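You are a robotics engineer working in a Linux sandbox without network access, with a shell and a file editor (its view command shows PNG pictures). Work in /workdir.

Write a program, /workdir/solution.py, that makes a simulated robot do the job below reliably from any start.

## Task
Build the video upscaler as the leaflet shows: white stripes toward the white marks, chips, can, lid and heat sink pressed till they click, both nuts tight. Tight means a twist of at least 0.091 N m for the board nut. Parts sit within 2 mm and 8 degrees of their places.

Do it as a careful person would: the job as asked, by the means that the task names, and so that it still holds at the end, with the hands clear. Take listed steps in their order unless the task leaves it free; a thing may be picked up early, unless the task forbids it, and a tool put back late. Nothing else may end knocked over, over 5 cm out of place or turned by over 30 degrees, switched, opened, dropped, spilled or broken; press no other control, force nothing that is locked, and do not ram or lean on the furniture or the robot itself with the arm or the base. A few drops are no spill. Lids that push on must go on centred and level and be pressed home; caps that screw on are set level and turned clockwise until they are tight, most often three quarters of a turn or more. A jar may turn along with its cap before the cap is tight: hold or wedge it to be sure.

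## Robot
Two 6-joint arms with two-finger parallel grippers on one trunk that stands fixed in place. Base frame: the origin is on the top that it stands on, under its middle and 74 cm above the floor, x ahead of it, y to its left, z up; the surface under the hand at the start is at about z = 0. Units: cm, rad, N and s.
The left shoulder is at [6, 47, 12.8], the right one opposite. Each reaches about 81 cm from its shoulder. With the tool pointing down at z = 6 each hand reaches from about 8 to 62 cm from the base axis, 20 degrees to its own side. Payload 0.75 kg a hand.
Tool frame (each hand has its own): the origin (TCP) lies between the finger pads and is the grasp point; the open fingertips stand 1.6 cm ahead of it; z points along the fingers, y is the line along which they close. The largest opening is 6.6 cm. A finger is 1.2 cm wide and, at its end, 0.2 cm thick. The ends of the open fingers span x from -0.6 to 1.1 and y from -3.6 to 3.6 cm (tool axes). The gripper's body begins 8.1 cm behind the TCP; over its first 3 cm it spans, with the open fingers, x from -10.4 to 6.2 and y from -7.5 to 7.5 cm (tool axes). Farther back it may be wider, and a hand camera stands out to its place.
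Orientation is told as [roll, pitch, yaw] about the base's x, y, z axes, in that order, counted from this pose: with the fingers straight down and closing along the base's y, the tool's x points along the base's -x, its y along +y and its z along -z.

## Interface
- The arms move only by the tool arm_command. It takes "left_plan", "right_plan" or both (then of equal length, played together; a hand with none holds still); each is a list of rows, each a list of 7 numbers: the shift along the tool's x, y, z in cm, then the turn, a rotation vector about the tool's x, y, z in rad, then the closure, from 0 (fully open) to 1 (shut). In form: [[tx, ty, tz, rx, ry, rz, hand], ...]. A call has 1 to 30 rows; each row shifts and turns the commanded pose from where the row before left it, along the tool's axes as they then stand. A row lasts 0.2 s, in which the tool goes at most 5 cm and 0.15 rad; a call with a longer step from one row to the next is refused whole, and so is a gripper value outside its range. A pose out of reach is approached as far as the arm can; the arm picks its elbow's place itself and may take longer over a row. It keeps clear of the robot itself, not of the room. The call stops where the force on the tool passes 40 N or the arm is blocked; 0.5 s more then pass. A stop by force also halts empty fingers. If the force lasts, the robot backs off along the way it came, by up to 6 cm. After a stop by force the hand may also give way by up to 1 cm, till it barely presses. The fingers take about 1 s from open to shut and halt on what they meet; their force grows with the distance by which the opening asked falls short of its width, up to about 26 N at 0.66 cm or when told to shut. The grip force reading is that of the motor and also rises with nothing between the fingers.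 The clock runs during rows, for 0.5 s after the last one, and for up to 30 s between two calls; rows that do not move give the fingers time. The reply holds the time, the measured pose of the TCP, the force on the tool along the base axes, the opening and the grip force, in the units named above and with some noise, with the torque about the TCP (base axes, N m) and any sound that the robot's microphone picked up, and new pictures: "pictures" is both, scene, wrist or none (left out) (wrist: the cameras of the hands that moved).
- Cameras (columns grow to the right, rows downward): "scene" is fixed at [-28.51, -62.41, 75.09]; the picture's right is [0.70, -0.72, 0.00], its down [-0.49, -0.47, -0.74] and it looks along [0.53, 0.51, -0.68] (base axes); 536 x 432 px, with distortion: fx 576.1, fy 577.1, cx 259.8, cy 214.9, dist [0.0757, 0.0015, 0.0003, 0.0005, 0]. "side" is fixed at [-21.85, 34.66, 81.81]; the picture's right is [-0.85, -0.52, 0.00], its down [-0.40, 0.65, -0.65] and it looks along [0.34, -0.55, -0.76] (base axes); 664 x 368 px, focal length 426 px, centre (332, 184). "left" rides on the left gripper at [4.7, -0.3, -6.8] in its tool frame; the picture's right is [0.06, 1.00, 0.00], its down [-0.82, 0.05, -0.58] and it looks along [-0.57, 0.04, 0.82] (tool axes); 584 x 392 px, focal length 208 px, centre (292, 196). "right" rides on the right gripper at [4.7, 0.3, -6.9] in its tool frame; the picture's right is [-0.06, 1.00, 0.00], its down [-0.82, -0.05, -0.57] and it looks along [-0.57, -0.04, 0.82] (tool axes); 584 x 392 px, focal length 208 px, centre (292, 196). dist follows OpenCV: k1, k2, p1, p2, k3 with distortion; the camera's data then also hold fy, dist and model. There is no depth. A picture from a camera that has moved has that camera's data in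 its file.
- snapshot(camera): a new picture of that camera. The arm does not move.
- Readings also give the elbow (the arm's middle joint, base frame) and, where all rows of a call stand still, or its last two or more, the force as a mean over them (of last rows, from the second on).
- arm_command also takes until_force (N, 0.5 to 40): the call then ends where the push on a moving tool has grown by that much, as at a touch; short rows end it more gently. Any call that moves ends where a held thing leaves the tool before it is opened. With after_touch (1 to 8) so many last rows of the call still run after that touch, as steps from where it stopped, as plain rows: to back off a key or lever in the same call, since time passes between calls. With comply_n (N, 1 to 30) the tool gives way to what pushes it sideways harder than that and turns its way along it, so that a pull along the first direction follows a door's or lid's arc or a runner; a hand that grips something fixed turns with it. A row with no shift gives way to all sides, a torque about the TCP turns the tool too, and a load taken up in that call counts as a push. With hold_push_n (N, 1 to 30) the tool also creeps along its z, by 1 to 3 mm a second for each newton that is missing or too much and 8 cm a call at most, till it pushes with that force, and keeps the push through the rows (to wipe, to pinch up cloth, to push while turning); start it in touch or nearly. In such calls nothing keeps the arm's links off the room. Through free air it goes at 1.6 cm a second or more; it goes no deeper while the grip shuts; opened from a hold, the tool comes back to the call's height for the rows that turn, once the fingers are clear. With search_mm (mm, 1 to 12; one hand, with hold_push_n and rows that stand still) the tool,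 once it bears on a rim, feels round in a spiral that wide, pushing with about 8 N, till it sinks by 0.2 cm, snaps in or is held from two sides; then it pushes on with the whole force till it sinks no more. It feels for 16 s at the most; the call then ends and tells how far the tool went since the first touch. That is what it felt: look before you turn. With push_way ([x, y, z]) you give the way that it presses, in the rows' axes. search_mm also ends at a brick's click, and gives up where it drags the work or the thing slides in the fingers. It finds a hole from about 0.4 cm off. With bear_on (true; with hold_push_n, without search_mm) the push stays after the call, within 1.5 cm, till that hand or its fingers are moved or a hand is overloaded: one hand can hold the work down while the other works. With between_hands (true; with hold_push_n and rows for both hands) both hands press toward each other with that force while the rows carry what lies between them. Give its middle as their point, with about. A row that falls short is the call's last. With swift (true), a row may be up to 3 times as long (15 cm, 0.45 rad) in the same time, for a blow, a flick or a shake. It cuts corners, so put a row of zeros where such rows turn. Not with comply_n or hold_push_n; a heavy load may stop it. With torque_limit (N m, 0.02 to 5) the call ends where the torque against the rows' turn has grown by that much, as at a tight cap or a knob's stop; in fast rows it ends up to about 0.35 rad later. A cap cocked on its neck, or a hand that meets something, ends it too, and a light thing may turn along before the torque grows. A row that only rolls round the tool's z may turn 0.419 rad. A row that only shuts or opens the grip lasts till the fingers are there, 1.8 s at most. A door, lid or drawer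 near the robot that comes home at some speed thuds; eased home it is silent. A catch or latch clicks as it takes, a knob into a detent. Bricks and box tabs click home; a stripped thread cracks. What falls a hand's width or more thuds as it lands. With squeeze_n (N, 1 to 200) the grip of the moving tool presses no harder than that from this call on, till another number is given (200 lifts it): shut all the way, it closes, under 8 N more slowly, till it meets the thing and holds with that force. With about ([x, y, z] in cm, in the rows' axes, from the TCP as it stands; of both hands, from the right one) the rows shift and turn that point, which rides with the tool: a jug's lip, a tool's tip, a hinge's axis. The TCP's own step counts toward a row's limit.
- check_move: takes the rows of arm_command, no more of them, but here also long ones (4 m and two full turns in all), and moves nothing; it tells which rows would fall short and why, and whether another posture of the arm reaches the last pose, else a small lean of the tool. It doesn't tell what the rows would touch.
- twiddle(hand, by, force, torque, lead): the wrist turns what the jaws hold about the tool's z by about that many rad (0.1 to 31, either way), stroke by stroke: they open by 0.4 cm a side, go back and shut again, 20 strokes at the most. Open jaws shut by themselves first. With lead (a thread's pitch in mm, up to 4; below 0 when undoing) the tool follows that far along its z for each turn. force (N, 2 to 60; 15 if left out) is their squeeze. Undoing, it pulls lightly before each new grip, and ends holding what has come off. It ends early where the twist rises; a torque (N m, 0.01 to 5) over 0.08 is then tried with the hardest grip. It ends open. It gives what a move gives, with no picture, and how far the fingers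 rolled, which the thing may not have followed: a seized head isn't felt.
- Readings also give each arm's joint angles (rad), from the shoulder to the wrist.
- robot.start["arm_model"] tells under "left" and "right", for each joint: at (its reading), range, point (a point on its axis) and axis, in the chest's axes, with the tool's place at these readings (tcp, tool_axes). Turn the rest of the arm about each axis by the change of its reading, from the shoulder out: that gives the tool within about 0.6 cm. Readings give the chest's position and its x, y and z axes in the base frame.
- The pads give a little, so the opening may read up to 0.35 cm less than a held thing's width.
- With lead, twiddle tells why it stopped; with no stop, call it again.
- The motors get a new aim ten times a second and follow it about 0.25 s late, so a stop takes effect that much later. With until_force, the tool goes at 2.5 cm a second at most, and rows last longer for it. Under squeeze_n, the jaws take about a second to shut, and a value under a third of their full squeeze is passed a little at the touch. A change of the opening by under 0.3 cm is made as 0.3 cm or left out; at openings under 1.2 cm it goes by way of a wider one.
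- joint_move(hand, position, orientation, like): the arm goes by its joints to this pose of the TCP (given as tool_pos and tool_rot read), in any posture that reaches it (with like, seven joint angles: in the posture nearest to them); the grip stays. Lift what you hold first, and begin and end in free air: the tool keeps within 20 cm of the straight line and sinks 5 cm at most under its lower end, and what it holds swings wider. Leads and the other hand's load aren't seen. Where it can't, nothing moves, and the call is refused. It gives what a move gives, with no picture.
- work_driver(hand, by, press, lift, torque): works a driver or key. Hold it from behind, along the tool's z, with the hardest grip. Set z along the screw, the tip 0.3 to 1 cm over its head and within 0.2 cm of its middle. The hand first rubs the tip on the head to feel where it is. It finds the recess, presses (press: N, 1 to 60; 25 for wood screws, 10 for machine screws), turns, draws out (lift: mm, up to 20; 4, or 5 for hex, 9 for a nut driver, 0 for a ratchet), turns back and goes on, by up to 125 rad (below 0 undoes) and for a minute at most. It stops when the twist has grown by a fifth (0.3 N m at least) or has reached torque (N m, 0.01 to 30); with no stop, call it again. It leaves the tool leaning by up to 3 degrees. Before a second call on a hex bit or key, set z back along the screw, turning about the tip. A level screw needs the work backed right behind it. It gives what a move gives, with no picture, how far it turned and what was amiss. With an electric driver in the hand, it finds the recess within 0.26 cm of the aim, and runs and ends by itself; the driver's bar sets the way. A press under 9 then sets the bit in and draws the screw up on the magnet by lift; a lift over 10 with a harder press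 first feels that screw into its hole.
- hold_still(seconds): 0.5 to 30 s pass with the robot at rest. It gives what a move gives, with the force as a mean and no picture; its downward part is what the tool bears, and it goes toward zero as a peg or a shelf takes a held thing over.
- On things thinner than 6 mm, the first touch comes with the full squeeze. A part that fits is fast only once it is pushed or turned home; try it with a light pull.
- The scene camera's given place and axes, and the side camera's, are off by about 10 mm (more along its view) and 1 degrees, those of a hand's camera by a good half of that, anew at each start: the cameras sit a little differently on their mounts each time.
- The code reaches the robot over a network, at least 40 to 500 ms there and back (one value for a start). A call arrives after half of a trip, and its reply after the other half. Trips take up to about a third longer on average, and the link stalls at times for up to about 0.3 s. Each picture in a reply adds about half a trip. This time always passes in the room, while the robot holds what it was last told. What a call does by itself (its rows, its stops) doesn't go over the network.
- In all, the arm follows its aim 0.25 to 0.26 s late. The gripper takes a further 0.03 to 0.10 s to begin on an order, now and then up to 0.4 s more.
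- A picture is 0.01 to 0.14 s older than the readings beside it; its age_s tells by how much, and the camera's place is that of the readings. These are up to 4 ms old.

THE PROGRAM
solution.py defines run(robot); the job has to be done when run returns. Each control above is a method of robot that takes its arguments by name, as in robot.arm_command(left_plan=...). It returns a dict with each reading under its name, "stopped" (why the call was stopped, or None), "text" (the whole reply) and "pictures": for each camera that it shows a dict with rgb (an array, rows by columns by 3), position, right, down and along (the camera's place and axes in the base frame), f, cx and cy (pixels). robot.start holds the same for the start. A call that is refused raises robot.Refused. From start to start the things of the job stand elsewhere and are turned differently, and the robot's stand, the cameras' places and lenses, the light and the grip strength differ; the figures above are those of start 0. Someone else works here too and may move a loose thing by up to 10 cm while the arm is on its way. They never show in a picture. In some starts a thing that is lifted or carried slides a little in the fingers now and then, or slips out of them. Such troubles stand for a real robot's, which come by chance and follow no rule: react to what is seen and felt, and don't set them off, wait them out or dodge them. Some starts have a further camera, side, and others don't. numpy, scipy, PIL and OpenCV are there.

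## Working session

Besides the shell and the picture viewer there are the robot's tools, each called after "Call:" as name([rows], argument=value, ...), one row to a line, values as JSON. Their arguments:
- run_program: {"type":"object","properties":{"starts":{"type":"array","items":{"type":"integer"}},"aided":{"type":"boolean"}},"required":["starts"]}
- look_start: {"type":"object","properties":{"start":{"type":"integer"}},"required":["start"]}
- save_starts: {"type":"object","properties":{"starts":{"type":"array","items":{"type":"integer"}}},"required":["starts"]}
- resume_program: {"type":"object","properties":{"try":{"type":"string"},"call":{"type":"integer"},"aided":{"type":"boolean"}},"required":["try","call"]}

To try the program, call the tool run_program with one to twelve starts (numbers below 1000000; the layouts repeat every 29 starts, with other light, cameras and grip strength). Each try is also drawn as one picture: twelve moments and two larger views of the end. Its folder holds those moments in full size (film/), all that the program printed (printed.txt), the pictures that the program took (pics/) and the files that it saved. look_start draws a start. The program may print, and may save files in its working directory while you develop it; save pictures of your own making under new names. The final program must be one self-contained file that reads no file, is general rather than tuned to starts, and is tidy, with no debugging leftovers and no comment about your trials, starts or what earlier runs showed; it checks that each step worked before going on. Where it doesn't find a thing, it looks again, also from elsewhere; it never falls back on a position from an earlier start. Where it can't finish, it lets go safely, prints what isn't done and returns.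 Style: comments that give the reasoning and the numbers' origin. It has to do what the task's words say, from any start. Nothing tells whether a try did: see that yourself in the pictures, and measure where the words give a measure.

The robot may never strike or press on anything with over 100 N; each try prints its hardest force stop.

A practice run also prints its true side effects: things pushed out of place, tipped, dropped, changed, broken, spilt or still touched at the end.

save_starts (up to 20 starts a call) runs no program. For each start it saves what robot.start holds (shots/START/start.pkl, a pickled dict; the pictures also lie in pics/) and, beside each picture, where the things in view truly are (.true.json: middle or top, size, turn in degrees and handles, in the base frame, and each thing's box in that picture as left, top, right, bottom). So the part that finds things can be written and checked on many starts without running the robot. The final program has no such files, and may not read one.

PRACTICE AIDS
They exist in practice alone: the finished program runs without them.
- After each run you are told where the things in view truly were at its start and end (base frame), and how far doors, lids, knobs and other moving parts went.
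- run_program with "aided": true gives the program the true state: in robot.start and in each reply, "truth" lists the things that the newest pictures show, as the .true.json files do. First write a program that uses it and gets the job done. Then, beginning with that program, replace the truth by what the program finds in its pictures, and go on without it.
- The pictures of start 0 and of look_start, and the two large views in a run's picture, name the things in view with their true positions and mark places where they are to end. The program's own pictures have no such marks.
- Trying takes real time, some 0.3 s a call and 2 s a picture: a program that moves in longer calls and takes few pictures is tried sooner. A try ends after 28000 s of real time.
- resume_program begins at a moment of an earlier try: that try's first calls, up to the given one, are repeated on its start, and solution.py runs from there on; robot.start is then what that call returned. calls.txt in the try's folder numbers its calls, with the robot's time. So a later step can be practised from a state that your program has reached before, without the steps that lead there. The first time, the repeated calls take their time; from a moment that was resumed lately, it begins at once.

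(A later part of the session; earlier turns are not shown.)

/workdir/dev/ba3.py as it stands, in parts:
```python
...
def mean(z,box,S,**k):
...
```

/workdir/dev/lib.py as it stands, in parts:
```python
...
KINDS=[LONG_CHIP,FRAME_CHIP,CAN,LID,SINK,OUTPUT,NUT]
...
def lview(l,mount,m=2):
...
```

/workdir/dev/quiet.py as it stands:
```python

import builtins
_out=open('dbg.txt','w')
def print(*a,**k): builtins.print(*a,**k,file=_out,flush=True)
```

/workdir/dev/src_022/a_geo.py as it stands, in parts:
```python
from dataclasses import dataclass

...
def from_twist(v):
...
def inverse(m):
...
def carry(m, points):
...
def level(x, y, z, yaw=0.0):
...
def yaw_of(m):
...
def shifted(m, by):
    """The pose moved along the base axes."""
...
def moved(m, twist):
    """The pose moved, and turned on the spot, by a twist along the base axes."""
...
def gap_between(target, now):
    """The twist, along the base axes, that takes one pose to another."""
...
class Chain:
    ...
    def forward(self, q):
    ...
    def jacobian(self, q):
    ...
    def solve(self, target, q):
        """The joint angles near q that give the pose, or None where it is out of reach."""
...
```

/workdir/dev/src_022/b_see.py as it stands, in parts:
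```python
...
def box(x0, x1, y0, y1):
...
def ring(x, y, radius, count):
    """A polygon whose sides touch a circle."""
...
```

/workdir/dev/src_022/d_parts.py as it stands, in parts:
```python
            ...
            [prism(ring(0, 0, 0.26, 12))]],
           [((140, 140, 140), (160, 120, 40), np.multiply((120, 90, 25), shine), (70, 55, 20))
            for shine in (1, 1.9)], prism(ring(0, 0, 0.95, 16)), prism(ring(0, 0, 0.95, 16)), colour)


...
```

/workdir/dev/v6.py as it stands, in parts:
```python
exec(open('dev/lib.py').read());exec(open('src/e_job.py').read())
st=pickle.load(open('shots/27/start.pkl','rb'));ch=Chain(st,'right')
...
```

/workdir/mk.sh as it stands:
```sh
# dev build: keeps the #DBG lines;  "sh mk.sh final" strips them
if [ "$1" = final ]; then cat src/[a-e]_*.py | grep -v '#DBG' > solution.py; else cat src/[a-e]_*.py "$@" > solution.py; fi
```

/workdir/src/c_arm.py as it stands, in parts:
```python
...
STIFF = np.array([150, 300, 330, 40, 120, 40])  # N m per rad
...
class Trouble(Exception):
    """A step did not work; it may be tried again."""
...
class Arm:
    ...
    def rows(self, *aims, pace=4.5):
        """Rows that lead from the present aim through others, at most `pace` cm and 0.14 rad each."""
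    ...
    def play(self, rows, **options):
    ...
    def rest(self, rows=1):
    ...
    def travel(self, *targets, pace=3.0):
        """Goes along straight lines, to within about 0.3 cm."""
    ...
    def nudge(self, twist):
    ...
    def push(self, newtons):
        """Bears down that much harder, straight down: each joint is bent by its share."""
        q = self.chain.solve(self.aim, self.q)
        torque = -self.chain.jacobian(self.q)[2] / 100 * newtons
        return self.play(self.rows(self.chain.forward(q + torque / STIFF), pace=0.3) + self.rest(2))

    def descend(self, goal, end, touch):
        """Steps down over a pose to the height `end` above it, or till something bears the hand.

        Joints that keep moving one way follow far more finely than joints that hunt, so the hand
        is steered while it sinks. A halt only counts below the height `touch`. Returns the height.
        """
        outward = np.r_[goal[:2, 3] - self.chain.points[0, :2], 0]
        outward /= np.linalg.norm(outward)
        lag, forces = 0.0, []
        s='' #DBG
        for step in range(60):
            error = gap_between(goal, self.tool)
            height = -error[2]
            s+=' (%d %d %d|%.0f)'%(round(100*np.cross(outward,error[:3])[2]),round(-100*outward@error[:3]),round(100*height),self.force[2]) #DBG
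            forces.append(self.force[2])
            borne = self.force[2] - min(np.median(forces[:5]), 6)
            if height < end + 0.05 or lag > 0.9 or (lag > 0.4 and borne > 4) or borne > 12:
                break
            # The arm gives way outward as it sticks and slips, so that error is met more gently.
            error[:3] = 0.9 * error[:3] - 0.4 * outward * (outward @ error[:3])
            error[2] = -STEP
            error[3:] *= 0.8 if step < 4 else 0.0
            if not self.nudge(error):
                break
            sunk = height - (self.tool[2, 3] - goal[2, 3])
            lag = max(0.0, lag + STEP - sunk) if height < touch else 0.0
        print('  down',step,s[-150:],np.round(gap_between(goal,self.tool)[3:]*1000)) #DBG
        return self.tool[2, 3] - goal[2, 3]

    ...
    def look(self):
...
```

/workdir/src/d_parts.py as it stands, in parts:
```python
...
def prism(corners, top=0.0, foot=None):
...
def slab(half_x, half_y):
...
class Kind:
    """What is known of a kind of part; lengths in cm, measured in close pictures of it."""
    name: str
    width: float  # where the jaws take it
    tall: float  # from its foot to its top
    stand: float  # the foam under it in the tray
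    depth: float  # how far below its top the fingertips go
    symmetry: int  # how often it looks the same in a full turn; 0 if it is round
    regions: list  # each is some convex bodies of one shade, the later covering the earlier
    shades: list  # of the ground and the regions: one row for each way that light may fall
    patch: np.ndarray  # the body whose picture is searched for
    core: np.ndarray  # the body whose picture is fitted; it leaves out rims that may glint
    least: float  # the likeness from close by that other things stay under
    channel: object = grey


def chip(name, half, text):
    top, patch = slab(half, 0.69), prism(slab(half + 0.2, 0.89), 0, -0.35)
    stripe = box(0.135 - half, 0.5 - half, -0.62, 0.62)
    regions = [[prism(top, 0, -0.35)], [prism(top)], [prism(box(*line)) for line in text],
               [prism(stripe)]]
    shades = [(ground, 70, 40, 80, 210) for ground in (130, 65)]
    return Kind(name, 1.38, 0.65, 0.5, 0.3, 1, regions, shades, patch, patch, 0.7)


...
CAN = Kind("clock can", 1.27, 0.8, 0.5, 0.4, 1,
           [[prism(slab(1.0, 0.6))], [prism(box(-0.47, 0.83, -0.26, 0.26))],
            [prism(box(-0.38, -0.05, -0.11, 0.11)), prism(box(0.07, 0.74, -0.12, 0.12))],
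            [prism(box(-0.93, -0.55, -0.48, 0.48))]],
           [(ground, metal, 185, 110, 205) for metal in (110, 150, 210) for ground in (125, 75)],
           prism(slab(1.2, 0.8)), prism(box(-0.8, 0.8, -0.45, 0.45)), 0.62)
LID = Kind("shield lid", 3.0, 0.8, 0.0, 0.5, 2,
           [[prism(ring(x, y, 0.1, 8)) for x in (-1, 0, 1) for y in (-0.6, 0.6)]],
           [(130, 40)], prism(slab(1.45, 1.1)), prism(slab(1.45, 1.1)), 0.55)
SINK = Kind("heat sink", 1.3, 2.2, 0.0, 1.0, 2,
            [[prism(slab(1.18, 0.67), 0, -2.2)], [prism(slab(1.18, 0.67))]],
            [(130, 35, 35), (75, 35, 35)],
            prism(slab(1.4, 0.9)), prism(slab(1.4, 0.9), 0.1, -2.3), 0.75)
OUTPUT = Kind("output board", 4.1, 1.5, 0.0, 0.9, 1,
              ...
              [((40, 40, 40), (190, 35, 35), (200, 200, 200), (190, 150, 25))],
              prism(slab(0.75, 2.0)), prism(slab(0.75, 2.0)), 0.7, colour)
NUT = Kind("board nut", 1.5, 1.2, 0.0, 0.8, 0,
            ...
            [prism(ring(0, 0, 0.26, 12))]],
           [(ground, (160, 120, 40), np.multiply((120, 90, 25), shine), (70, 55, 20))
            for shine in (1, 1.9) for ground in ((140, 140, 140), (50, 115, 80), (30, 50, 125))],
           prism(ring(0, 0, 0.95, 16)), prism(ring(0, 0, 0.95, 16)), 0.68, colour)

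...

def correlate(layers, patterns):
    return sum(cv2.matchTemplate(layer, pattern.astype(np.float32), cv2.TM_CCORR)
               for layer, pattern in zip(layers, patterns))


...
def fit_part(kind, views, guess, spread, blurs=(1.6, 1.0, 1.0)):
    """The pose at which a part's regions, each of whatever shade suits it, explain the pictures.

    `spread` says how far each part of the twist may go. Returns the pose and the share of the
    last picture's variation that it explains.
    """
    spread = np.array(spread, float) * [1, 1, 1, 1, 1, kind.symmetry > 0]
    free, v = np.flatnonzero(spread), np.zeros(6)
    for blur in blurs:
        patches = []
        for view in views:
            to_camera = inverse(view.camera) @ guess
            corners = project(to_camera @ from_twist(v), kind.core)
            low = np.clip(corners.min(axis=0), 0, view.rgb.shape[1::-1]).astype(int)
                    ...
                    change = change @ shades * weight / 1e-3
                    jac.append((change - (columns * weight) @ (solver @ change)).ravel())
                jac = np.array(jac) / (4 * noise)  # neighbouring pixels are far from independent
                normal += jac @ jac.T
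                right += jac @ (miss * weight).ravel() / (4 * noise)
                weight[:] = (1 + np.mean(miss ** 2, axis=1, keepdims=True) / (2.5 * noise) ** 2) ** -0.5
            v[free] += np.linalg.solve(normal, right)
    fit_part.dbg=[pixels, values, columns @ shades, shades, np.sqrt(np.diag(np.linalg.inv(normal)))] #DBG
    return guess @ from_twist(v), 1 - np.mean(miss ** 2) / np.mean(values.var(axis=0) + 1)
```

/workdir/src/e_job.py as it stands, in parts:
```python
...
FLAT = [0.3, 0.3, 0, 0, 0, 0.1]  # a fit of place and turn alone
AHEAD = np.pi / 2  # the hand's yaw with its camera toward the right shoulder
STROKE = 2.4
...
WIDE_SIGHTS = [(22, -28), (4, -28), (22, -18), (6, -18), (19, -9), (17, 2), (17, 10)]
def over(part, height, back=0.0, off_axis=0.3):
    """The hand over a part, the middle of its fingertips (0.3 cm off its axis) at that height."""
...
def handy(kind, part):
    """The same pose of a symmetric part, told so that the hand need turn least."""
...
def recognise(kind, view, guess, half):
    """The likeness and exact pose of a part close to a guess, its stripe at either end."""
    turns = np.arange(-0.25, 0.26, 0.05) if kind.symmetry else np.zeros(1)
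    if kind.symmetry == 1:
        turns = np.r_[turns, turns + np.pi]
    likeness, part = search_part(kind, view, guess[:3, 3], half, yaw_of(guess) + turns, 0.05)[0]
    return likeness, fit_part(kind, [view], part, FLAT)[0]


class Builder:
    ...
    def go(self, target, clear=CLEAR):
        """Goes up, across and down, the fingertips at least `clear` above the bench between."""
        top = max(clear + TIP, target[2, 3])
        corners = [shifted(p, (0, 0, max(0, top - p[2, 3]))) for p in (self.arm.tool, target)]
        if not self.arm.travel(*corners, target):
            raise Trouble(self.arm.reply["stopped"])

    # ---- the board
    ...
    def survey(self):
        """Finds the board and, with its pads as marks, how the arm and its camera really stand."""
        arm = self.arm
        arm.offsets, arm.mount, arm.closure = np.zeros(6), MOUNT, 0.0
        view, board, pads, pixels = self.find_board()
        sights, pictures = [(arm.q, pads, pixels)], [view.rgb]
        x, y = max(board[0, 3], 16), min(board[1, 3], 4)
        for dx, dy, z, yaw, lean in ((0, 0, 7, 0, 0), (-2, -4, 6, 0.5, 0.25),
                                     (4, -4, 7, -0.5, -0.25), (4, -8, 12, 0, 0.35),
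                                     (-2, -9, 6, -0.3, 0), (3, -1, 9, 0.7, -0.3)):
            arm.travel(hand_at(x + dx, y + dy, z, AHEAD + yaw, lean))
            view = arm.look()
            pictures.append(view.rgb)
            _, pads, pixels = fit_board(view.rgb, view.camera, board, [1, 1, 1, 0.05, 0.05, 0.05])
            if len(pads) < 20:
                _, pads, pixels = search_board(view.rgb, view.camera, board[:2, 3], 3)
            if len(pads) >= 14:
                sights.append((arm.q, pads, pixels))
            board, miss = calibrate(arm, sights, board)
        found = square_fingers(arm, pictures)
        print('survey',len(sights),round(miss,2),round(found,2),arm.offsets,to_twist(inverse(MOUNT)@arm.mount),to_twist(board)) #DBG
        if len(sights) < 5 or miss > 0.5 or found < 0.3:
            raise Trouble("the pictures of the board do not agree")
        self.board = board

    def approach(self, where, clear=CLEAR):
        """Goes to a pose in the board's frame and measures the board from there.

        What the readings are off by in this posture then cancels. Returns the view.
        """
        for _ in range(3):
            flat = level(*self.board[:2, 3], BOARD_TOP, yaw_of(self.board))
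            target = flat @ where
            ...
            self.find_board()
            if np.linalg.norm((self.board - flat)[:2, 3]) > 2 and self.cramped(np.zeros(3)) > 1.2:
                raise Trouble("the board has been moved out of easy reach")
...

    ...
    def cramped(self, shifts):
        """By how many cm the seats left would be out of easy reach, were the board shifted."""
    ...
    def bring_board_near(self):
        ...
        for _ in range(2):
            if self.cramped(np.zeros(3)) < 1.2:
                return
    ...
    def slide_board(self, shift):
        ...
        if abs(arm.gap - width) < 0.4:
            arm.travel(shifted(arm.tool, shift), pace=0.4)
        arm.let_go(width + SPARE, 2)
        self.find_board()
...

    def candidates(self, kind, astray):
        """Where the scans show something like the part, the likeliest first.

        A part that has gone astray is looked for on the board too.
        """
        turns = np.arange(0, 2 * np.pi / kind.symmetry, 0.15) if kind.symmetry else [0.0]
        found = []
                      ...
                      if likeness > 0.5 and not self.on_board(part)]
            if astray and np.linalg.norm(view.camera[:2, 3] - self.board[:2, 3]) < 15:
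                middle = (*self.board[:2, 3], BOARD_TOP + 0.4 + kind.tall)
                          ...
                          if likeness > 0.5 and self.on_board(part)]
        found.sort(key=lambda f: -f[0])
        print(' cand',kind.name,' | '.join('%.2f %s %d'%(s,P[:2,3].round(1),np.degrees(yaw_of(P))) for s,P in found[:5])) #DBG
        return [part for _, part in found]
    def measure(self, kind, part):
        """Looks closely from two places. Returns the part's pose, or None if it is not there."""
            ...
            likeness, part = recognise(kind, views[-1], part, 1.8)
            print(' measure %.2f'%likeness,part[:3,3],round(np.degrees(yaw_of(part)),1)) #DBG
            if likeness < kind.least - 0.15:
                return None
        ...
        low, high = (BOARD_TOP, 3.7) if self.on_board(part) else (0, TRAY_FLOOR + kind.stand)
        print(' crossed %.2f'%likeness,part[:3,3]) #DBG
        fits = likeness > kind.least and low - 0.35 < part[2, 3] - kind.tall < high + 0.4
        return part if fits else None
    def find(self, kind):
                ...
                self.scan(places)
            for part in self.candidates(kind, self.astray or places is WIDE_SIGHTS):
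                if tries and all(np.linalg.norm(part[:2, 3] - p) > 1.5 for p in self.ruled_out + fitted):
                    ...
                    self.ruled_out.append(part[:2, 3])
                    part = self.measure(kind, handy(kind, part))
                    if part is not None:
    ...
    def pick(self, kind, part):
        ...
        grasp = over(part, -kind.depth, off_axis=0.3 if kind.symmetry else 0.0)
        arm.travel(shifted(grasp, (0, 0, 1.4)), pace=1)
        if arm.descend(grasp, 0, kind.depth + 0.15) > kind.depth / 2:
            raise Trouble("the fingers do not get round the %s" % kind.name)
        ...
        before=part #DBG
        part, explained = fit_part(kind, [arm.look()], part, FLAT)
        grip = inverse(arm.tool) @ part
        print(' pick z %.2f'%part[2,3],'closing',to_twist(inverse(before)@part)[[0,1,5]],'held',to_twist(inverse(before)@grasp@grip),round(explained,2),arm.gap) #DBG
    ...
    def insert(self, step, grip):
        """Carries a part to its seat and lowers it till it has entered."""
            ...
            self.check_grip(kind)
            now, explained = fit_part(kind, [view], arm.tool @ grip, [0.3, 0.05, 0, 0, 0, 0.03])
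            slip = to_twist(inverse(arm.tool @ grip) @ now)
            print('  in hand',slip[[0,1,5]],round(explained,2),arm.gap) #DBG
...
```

View /workdir/runs/023_start9/film.png

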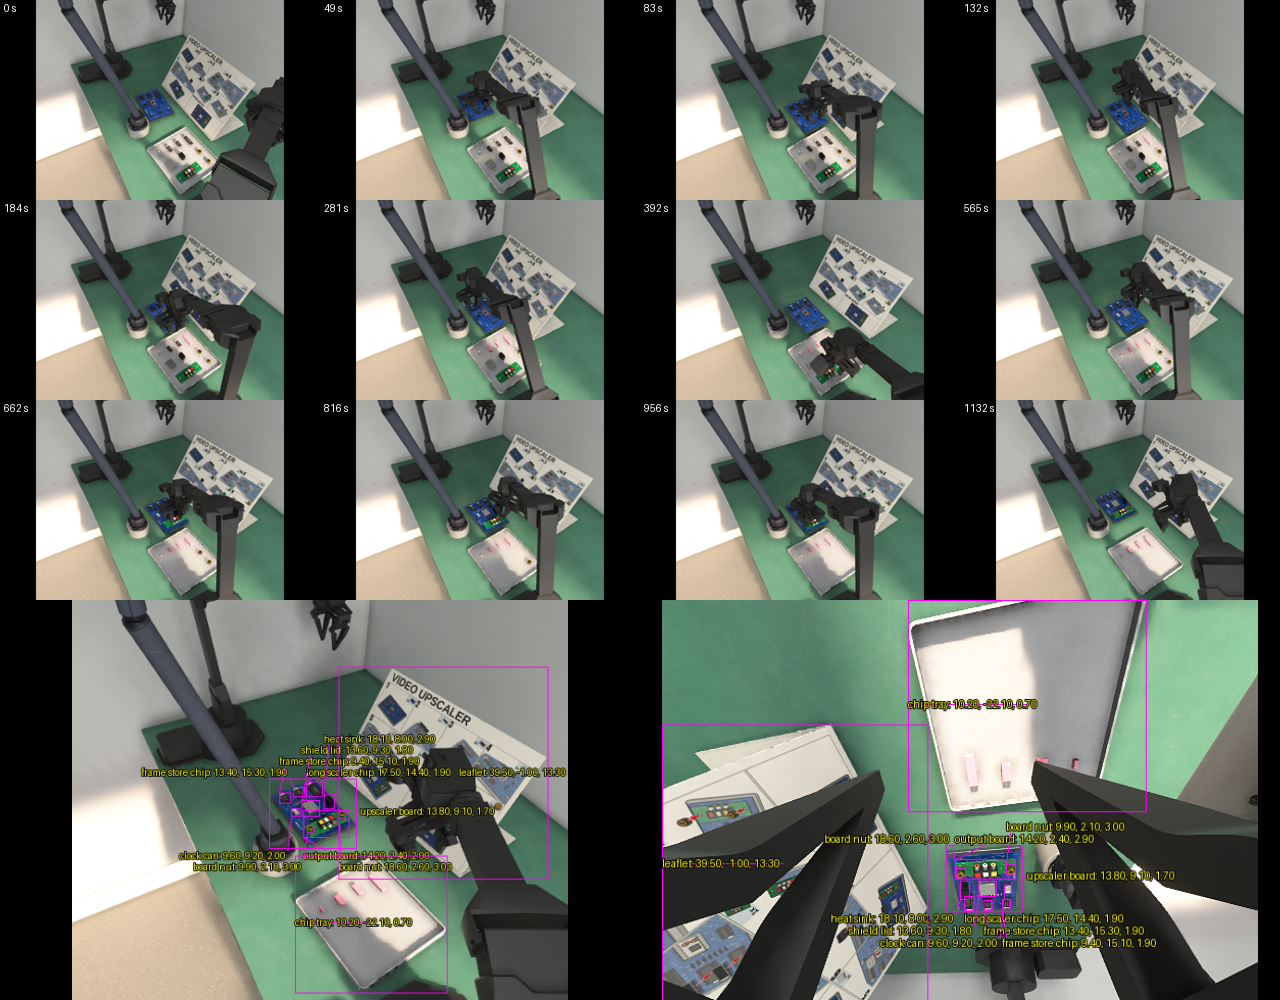

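```bash
cd /workdir; cat > dev/v7.py <<'EOF'
exec(open('dev/lib.py').read())
import json
for s in range(29):
    T={}
    for f in glob.glob('shots/%d/pics/*.true.json'%s):
        d=json.load(open(f));d=d if isinstance(d,list) else d.get('things',d)
        for u in d: T[u['name']]=u
    if 'leaflet' not in T: continue
    u=T['leaflet'];P=level(*u['centre'][:2],0,np.radians(u['yaw']));a,b=np.array(u['size'][:2])/2
    c=carry(P,[(a,-b,0),(-a,-b,0)])[:,:2]
    t=T['chip tray'];Q=level(*t['centre'][:2],0,np.radians(t['yaw']));a,b=np.array(t['size'][:2])/2
    tc=carry(Q,[(a,b,0),(-a,b,0)])[:,:2]
    print(s,c.round(0).ravel(),tc.round(0).ravel(),T['upscaler board']['centre'][:2],T['upscaler board']['yaw'])
LOG=pickle.load(open('runs/023_start9/log.pkl','rb'))[0];last=None
for i,l in enumerate(LOG):
    for u in l['truth']:
        if u['name']=='leaflet' and u['centre']!=last: last=u['centre'];print(i,l['tag'],l['tool'][:3,3],last)
EOF
python3 dev/v7.py
```

```text
0 [ 31. -24.  32.  18.] [ 19. -39.  24. -17.] [17.9, 5.4] -117.0
1 [ 31. -20.  34.  22.] [ 23. -38.  25. -16.] [17.3, 3.8] -72.0
2 [ 30. -24.  30.  18.] [ 24. -36.  24. -14.] [18.4, -0.2] -75.0
3 [ 32. -23.  32.  19.] [ 26. -36.  26. -14.] [18.8, 2.0] -87.0
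4 [ 30. -20.  32.  22.] [ 25. -36.  24. -13.] [15.8, 0.1] -96.0
5 [ 31. -24.  36.  18.] [ 23. -34.  21. -12.] [17.1, 1.5] -91.0
8 [ 29. -20.  38.  21.] [ 24. -37.  25. -15.] [18.5, 0.6] -78.0
9 [ 25. -20.  24.  22.] [ 22. -32.  19.  -9.] [13.3, 10.1] -92.0
10 [ 33. -23.  32.  19.] [ 23. -37.  23. -15.] [15.2, -1.0] -98.0
11 [ 36. -21.  27.  20.] [ 21. -36.  21. -13.] [16.3, 3.7] -84.0
12 [ 32. -20.  30.  22.] [ 22. -37.  24. -15.] [16.6, 5.4] -77.0
14 [ 30. -24.  29.  18.] [ 22. -38.  25. -16.] [18.9, 3.2] -101.0
15 [ 25. -16.  27.  26.] [ 20. -33.  21. -11.] [13.9, 4.3] -94.0
16 [ 30. -21.  34.  21.] [ 22. -36.  21. -14.] [16.3, 0.2] -79.0
17 [ 30. -23.  32.  19.] [ 23. -39.  28. -17.] [18.1, 4.2] -83.0
19 [ 32. -26.  29.  16.] [ 24. -37.  26. -15.] [18.9, 4.7] -99.0
20 [ 30. -18.  33.  24.] [ 22. -36.  22. -14.] [17.1, -1.5] -87.0
23 [ 28. -22.  31.  20.] [ 23. -36.  25. -14.] [18.9, 0.3] -87.0
24 [ 32. -26.  34.  16.] [ 22. -35.  21. -13.] [18.5, 1.4] -126.0
25 [ 31. -21.  30.  21.] [ 23. -38.  26. -16.] [15.0, -0.2] -97.0
26 [ 36. -25.  27.  16.] [ 23. -35.  21. -13.] [15.5, -0.9] -83.0
27 [ 25. -15.  29.  26.] [ 20. -31.  17.  -9.] [13.7, 7.4] -85.0
28 [ 30. -22.  35.  19.] [ 19. -39.  26. -18.] [18.3, 5.1] -110.0
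0 survey [17.01  0.83 15.03] [34.1, 0.7, 13.3]
36 clock can [28.467 -5.583  6.919] [36.6, -0.3, 13.3]
37 clock can [ 30.583 -10.765   5.547] [38.9, -1.2, 13.3]
38 clock can [13.766 -6.695 14.538] [39.5, -1.0, 13.3]
```

```bash
cd /workdir; cat > dev/ed.py <<'EOF'
class Ed:
    def __init__(s,p): s.p=p;s.s=open(p).read()
    def __call__(s,a,b):
        assert s.s.count(a)==1,(s.s.count(a),a)
        s.s=s.s.replace(a,b);open(s.p,'w').write(s.s)
EOF
python3 - <<'EOF'
import sys;sys.path.insert(0,'dev')
from ed import Ed
r=Ed('src/d_parts.py')
r('''    least: float  # the likeness from close by that other things stay under
''','''    least: float  # the likeness from close by that other things stay under
    mark: float = 0  # how much lighter the last region is at least, or darker if below 0
    grounds: tuple = ()  # the shades of the ground where it does not lie in the tray
''')
r('''    shades = [(ground, 70, 40, 80, 210) for ground in (130, 65)]
    return Kind(name, 1.38, 0.65, 0.5, 0.3, 1, regions, shades, patch, patch, 0.7)''',
'''    return Kind(name, 1.38, 0.65, 0.5, 0.3, 1, regions, [(130, 70, 40, 80, 210)], patch, patch,
                least=0.7, mark=35, grounds=(65,))''')
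r('''           [[prism(slab(1.0, 0.6))], [prism(box(-0.47, 0.83, -0.26, 0.26))],
            [prism(box(-0.38, -0.05, -0.11, 0.11)), prism(box(0.07, 0.74, -0.12, 0.12))],
            [prism(box(-0.93, -0.55, -0.48, 0.48))]],
           [(ground, metal, 185, 110, 205) for metal in (110, 150, 210) for ground in (125, 75)],
           prism(slab(1.2, 0.8)), prism(box(-0.8, 0.8, -0.45, 0.45)), 0.62)''',
'''           [[prism(slab(1.0, 0.6))], [prism(box(-0.93, -0.55, -0.48, 0.48))],
            [prism(box(-0.47, 0.83, -0.26, 0.26))],
            [prism(box(-0.38, -0.05, -0.11, 0.11)), prism(box(0.07, 0.74, -0.12, 0.12))]],
           [(125, metal, 205, 185, 110) for metal in (110, 150, 210)],
           prism(slab(1.2, 0.8)), prism(box(-0.8, 0.8, -0.45, 0.45)),
           least=0.55, mark=-25, grounds=(75,))''')
r("prism(slab(1.45, 1.1)), 0.55)","prism(slab(1.45, 1.1)), least=0.5, mark=-15)")
r('''            [(130, 35, 35), (75, 35, 35)],
            prism(slab(1.4, 0.9)), prism(slab(1.4, 0.9), 0.1, -2.3), 0.75)''','''            [(130, 35, 35)], prism(slab(1.4, 0.9)), prism(slab(1.4, 0.9), 0.1, -2.3),
            least=0.75, grounds=(75,))''')
r("0.7, colour)","least=0.7, channel=colour)")
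r('''           [(ground, (160, 120, 40), np.multiply((120, 90, 25), shine), (70, 55, 20))
            for shine in (1, 1.9) for ground in ((140, 140, 140), (50, 115, 80), (30, 50, 125))],
           prism(ring(0, 0, 0.95, 16)), prism(ring(0, 0, 0.95, 16)), 0.68, colour)''','''           [((140, 140, 140), (160, 120, 40), np.multiply((120, 90, 25), shine), (70, 55, 20))
            for shine in (1, 1.9)], prism(ring(0, 0, 0.95, 16)), prism(ring(0, 0, 0.95, 16)),
           least=0.68, grounds=((50, 115, 80), (30, 50, 125)), channel=colour)''')
r("from dataclasses" if 0 else "def correlate(layers, patterns):",'''def on_any_ground(kind):
    """The kind as it may look on the bench or the board too, at the price of more false finds."""
    more = [(ground, *shades[1:]) for ground in kind.grounds for shades in kind.shades]
    return replace(kind, shades=kind.shades + more)


def correlate(layers, patterns):''')
r('''    `spread` says how far each part of the twist may go. Returns the pose and the share of the
    last picture's variation that it explains.
''','''    `spread` says how far each part of the twist may go. Returns the pose and how much lighter
    the last region is than what it covers.
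''')
r('''    return guess @ from_twist(v), 1 - np.mean(miss ** 2) / np.mean(values.var(axis=0) + 1)''','''    fit_part.ex=1 - np.mean(miss ** 2) / np.mean(values.var(axis=0) + 1) #DBG
    return guess @ from_twist(v), shades[len(kind.regions) - 1].mean()''')
Ed('src/a_geo.py')("import dataclass","import dataclass, replace")

r=Ed('src/c_arm.py')
r('''        q = self.chain.solve(self.aim, self.q)
        torque = -self.chain.jacobian(self.q)[2] / 100 * newtons
        return self.play(self.rows(self.chain.forward(q + torque / STIFF), pace=0.3) + self.rest(2))''',
'''        jac = self.chain.jacobian(self.q)
        bend = -jac[2] / 100 * newtons / STIFF
        return self.play(self.rows(moved(self.aim, jac @ bend), pace=0.3) + self.rest(2))''')
r('''            forces.append(self.force[2])
''','''            if np.linalg.norm(error[:2]) > 1.5:
                raise Trouble("the hand is held off its way")
            forces.append(self.force[2])
''')
r("s[-150:]","s")

r=Ed('src/e_job.py')
r('''    return likeness, fit_part(kind, [view], part, FLAT)[0]''','''    part, step = fit_part(kind, [view], part, FLAT)
    print(' recog %.2f %.0f %.2f'%(likeness,step,fit_part.ex),part[:3,3],round(np.degrees(yaw_of(part)),1)) #DBG
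    return likeness * (step * kind.mark >= kind.mark ** 2), part''')
r('''        corners = [shifted(p, (0, 0, max(0, top - p[2, 3]))) for p in (self.arm.tool, target)]
        if not self.arm.travel(*corners, target):
            raise Trouble(self.arm.reply["stopped"])
''','''        start, end = (shifted(p, (0, 0, max(0, top - p[2, 3]))) for p in (self.arm.tool, target))
        # The arm holds back near the trunk, so the way bends round it.
        radii = np.minimum([np.linalg.norm(p[:2, 3]) for p in (start, end)], 15)
        way, count = [], int(np.linalg.norm((end - start)[:2, 3]) / 2.5) + 2
        for share in np.linspace(0, 1, count):
            point = moved(start, gap_between(end, start) * share)
            least = np.interp(share, (0, 1), radii)
            point[:2, 3] *= max(1, least / np.linalg.norm(point[:2, 3]))
            way.append(point)
        if not self.arm.travel(*way, target):
            raise Trouble(self.arm.reply["stopped"])
        if np.linalg.norm(gap_between(target, self.arm.tool)[:3])>.8: print('  SHORT',target[:3,3],gap_between(target, self.arm.tool)) #DBG
        if np.linalg.norm(gap_between(target, self.arm.tool)[:3]) > 2.5:
            raise Trouble("the hand does not get where it should")
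''')
r("if self.cramped(np.zeros(3)) < 1.2:","if self.cramped(np.zeros(3)) < (2.2 if self.slid.any() else 1.2):")
r("self.cramped(np.zeros(3)) > 1.2:","self.cramped(np.zeros(3)) > 2.2:")
r('''            arm.travel(shifted(arm.tool, shift), pace=0.4)
''','''            goal = shifted(arm.tool, shift)
            arm.travel(goal, pace=0.4)
            for _ in range(2):  # the board's friction holds the soft arm back
                print('  slide lag',gap_between(goal, arm.tool)[:3],arm.force) #DBG
                arm.nudge(np.clip(gap_between(goal, arm.tool), -0.8, 0.8) * [1, 1, 0, 0, 0, 0])
''')
r('''    def candidates(self, kind, astray):
        """Where the scans show something like the part, the likeliest first.

        A part that has gone astray is looked for on the board too.
        """
''','''    def candidates(self, kind, anywhere):
        """Where the scans show something like the part, the likeliest first."""
''')
r("if astray and np","if anywhere and np")
r('''        found.sort(key=lambda f: -f[0])
''','''        # Farther out stands the leaflet, whose drawings look like the parts; nearer, the trunk.
        found = [(likeness, part) for likeness, part in sorted(found, key=lambda f: -f[0])
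                 if part[0, 3] < 26 and np.linalg.norm(part[:2, 3]) > 9]
''')
r('''            print(' measure %.2f'%likeness,part[:3,3],round(np.degrees(yaw_of(part)),1)) #DBG
''','')
r('''        print(' crossed %.2f'%likeness,part[:3,3]) #DBG
''','')
r('''            for part in self.candidates(kind, self.astray or places is WIDE_SIGHTS):''','''            anywhere = self.astray or places is WIDE_SIGHTS
            looks = on_any_ground(kind) if anywhere else kind
            for part in self.candidates(looks, anywhere):''')
r("self.measure(kind, handy(kind, part))","self.measure(looks, handy(kind, part))")
r('''        part, explained = fit_part(kind, [arm.look()], part, FLAT)
''','''        view = arm.look()
        # The fingers have centred and squared it; the picture tells the rest.
        middle = inverse(part) @ arm.tool @ inverse(over(np.eye(4), 0))
        part, _ = fit_part(kind, [view], part @ level(0, middle[1, 3], 0, yaw_of(middle)), IN_HAND)
        explained=fit_part.ex #DBG
''')
r('''            now, explained = fit_part(kind, [view], arm.tool @ grip, [0.3, 0.05, 0, 0, 0, 0.03])
''','''            now, _ = fit_part(kind, [view], arm.tool @ grip, IN_HAND)
            explained=fit_part.ex #DBG
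''')
r('''AHEAD = np.pi''','''IN_HAND = [0.3, 0.05, 0, 0, 0, 0.003]  # between the fingers, it is free only along them
AHEAD = np.pi''')
r('''        arm.travel(shifted(grasp, (0, 0, 1.4)), pace=1)
        if arm.descend''','''        arm.travel(shifted(grasp, (0, 0, 1.4)), pace=1)
        if arm.descend''')
EOF
cat > dev/v8.py <<'EOF'
exec(open('dev/lib.py').read());exec(open('src/e_job.py').read())
# re-run the close recognition on logged second views
for run in sys.argv[1:]:
    LOG,board,_,off,mount=pickle.load(open('runs/%s/log.pkl'%run,'rb'))
    for i,l in enumerate(LOG[:-1]):
        k=[k for k in KINDS if k.name==l['tag']]
        if k and k[0] in (CAN,LID) and l['tool'][2,3]<6.5 and l['tool'][1,3]<-12 and l['gap']>k[0].width+1:
            k=k[0];T=l['tool'];print(i,k.name[:4],end='');recognise(k,lview(l,mount),level(*T[:2,3],.4+k.stand+k.tall,yaw_of(T)),1.8)
EOF
sed -i 's/if k and k\[0\] in (CAN,LID)/if k and k[0].name in (CAN.name,LID.name)/' dev/v8.py; python3 dev/v8.py 023_start9 023_start3 023_start15
```

```text
43 cloc recog 0.53 -2 0.94 [ 11.548 -30.341   1.7  ] -158.1
44 cloc recog 0.60 -2 0.93 [ 11.717 -30.351   1.7  ] -161.8
50 cloc recog 0.68 -0 0.83 [ 12.589 -24.997   1.7  ] 2.1
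52 cloc recog 0.68 1 0.94 [ 12.85  -30.401   1.7  ] 15.6
54 cloc recog 0.73 -108 0.73 [  3.03  -16.592   1.7  ] -84.3
59 shie recog 0.76 -81 0.82 [  4.48  -22.496   1.2  ] -83.7
32 cloc recog 0.83 -53 0.93 [  7.628 -19.117   1.7  ] -89.2
46 cloc recog 0.83 -53 0.95 [  7.799 -18.91    1.7  ] -89.1
50 shie recog 0.25 -17 0.58 [  9.975 -23.065   1.2  ] -101.1
51 shie recog 0.90 -41 0.84 [  8.651 -24.933   1.2  ] -89.4
32 cloc recog 0.78 -76 0.81 [  3.313 -14.851   1.7  ] -94.6
46 cloc recog 0.78 -83 0.81 [  3.236 -14.695   1.7  ] -95.9
51 shie recog 0.79 -84 0.87 [  3.616 -20.851   1.2  ] -94.4
```

```bash
cd /workdir; sh mk.sh dev/quiet.py; python3 -c "import solution"; rm -f dbg.txt
```

```text
(no output)
```

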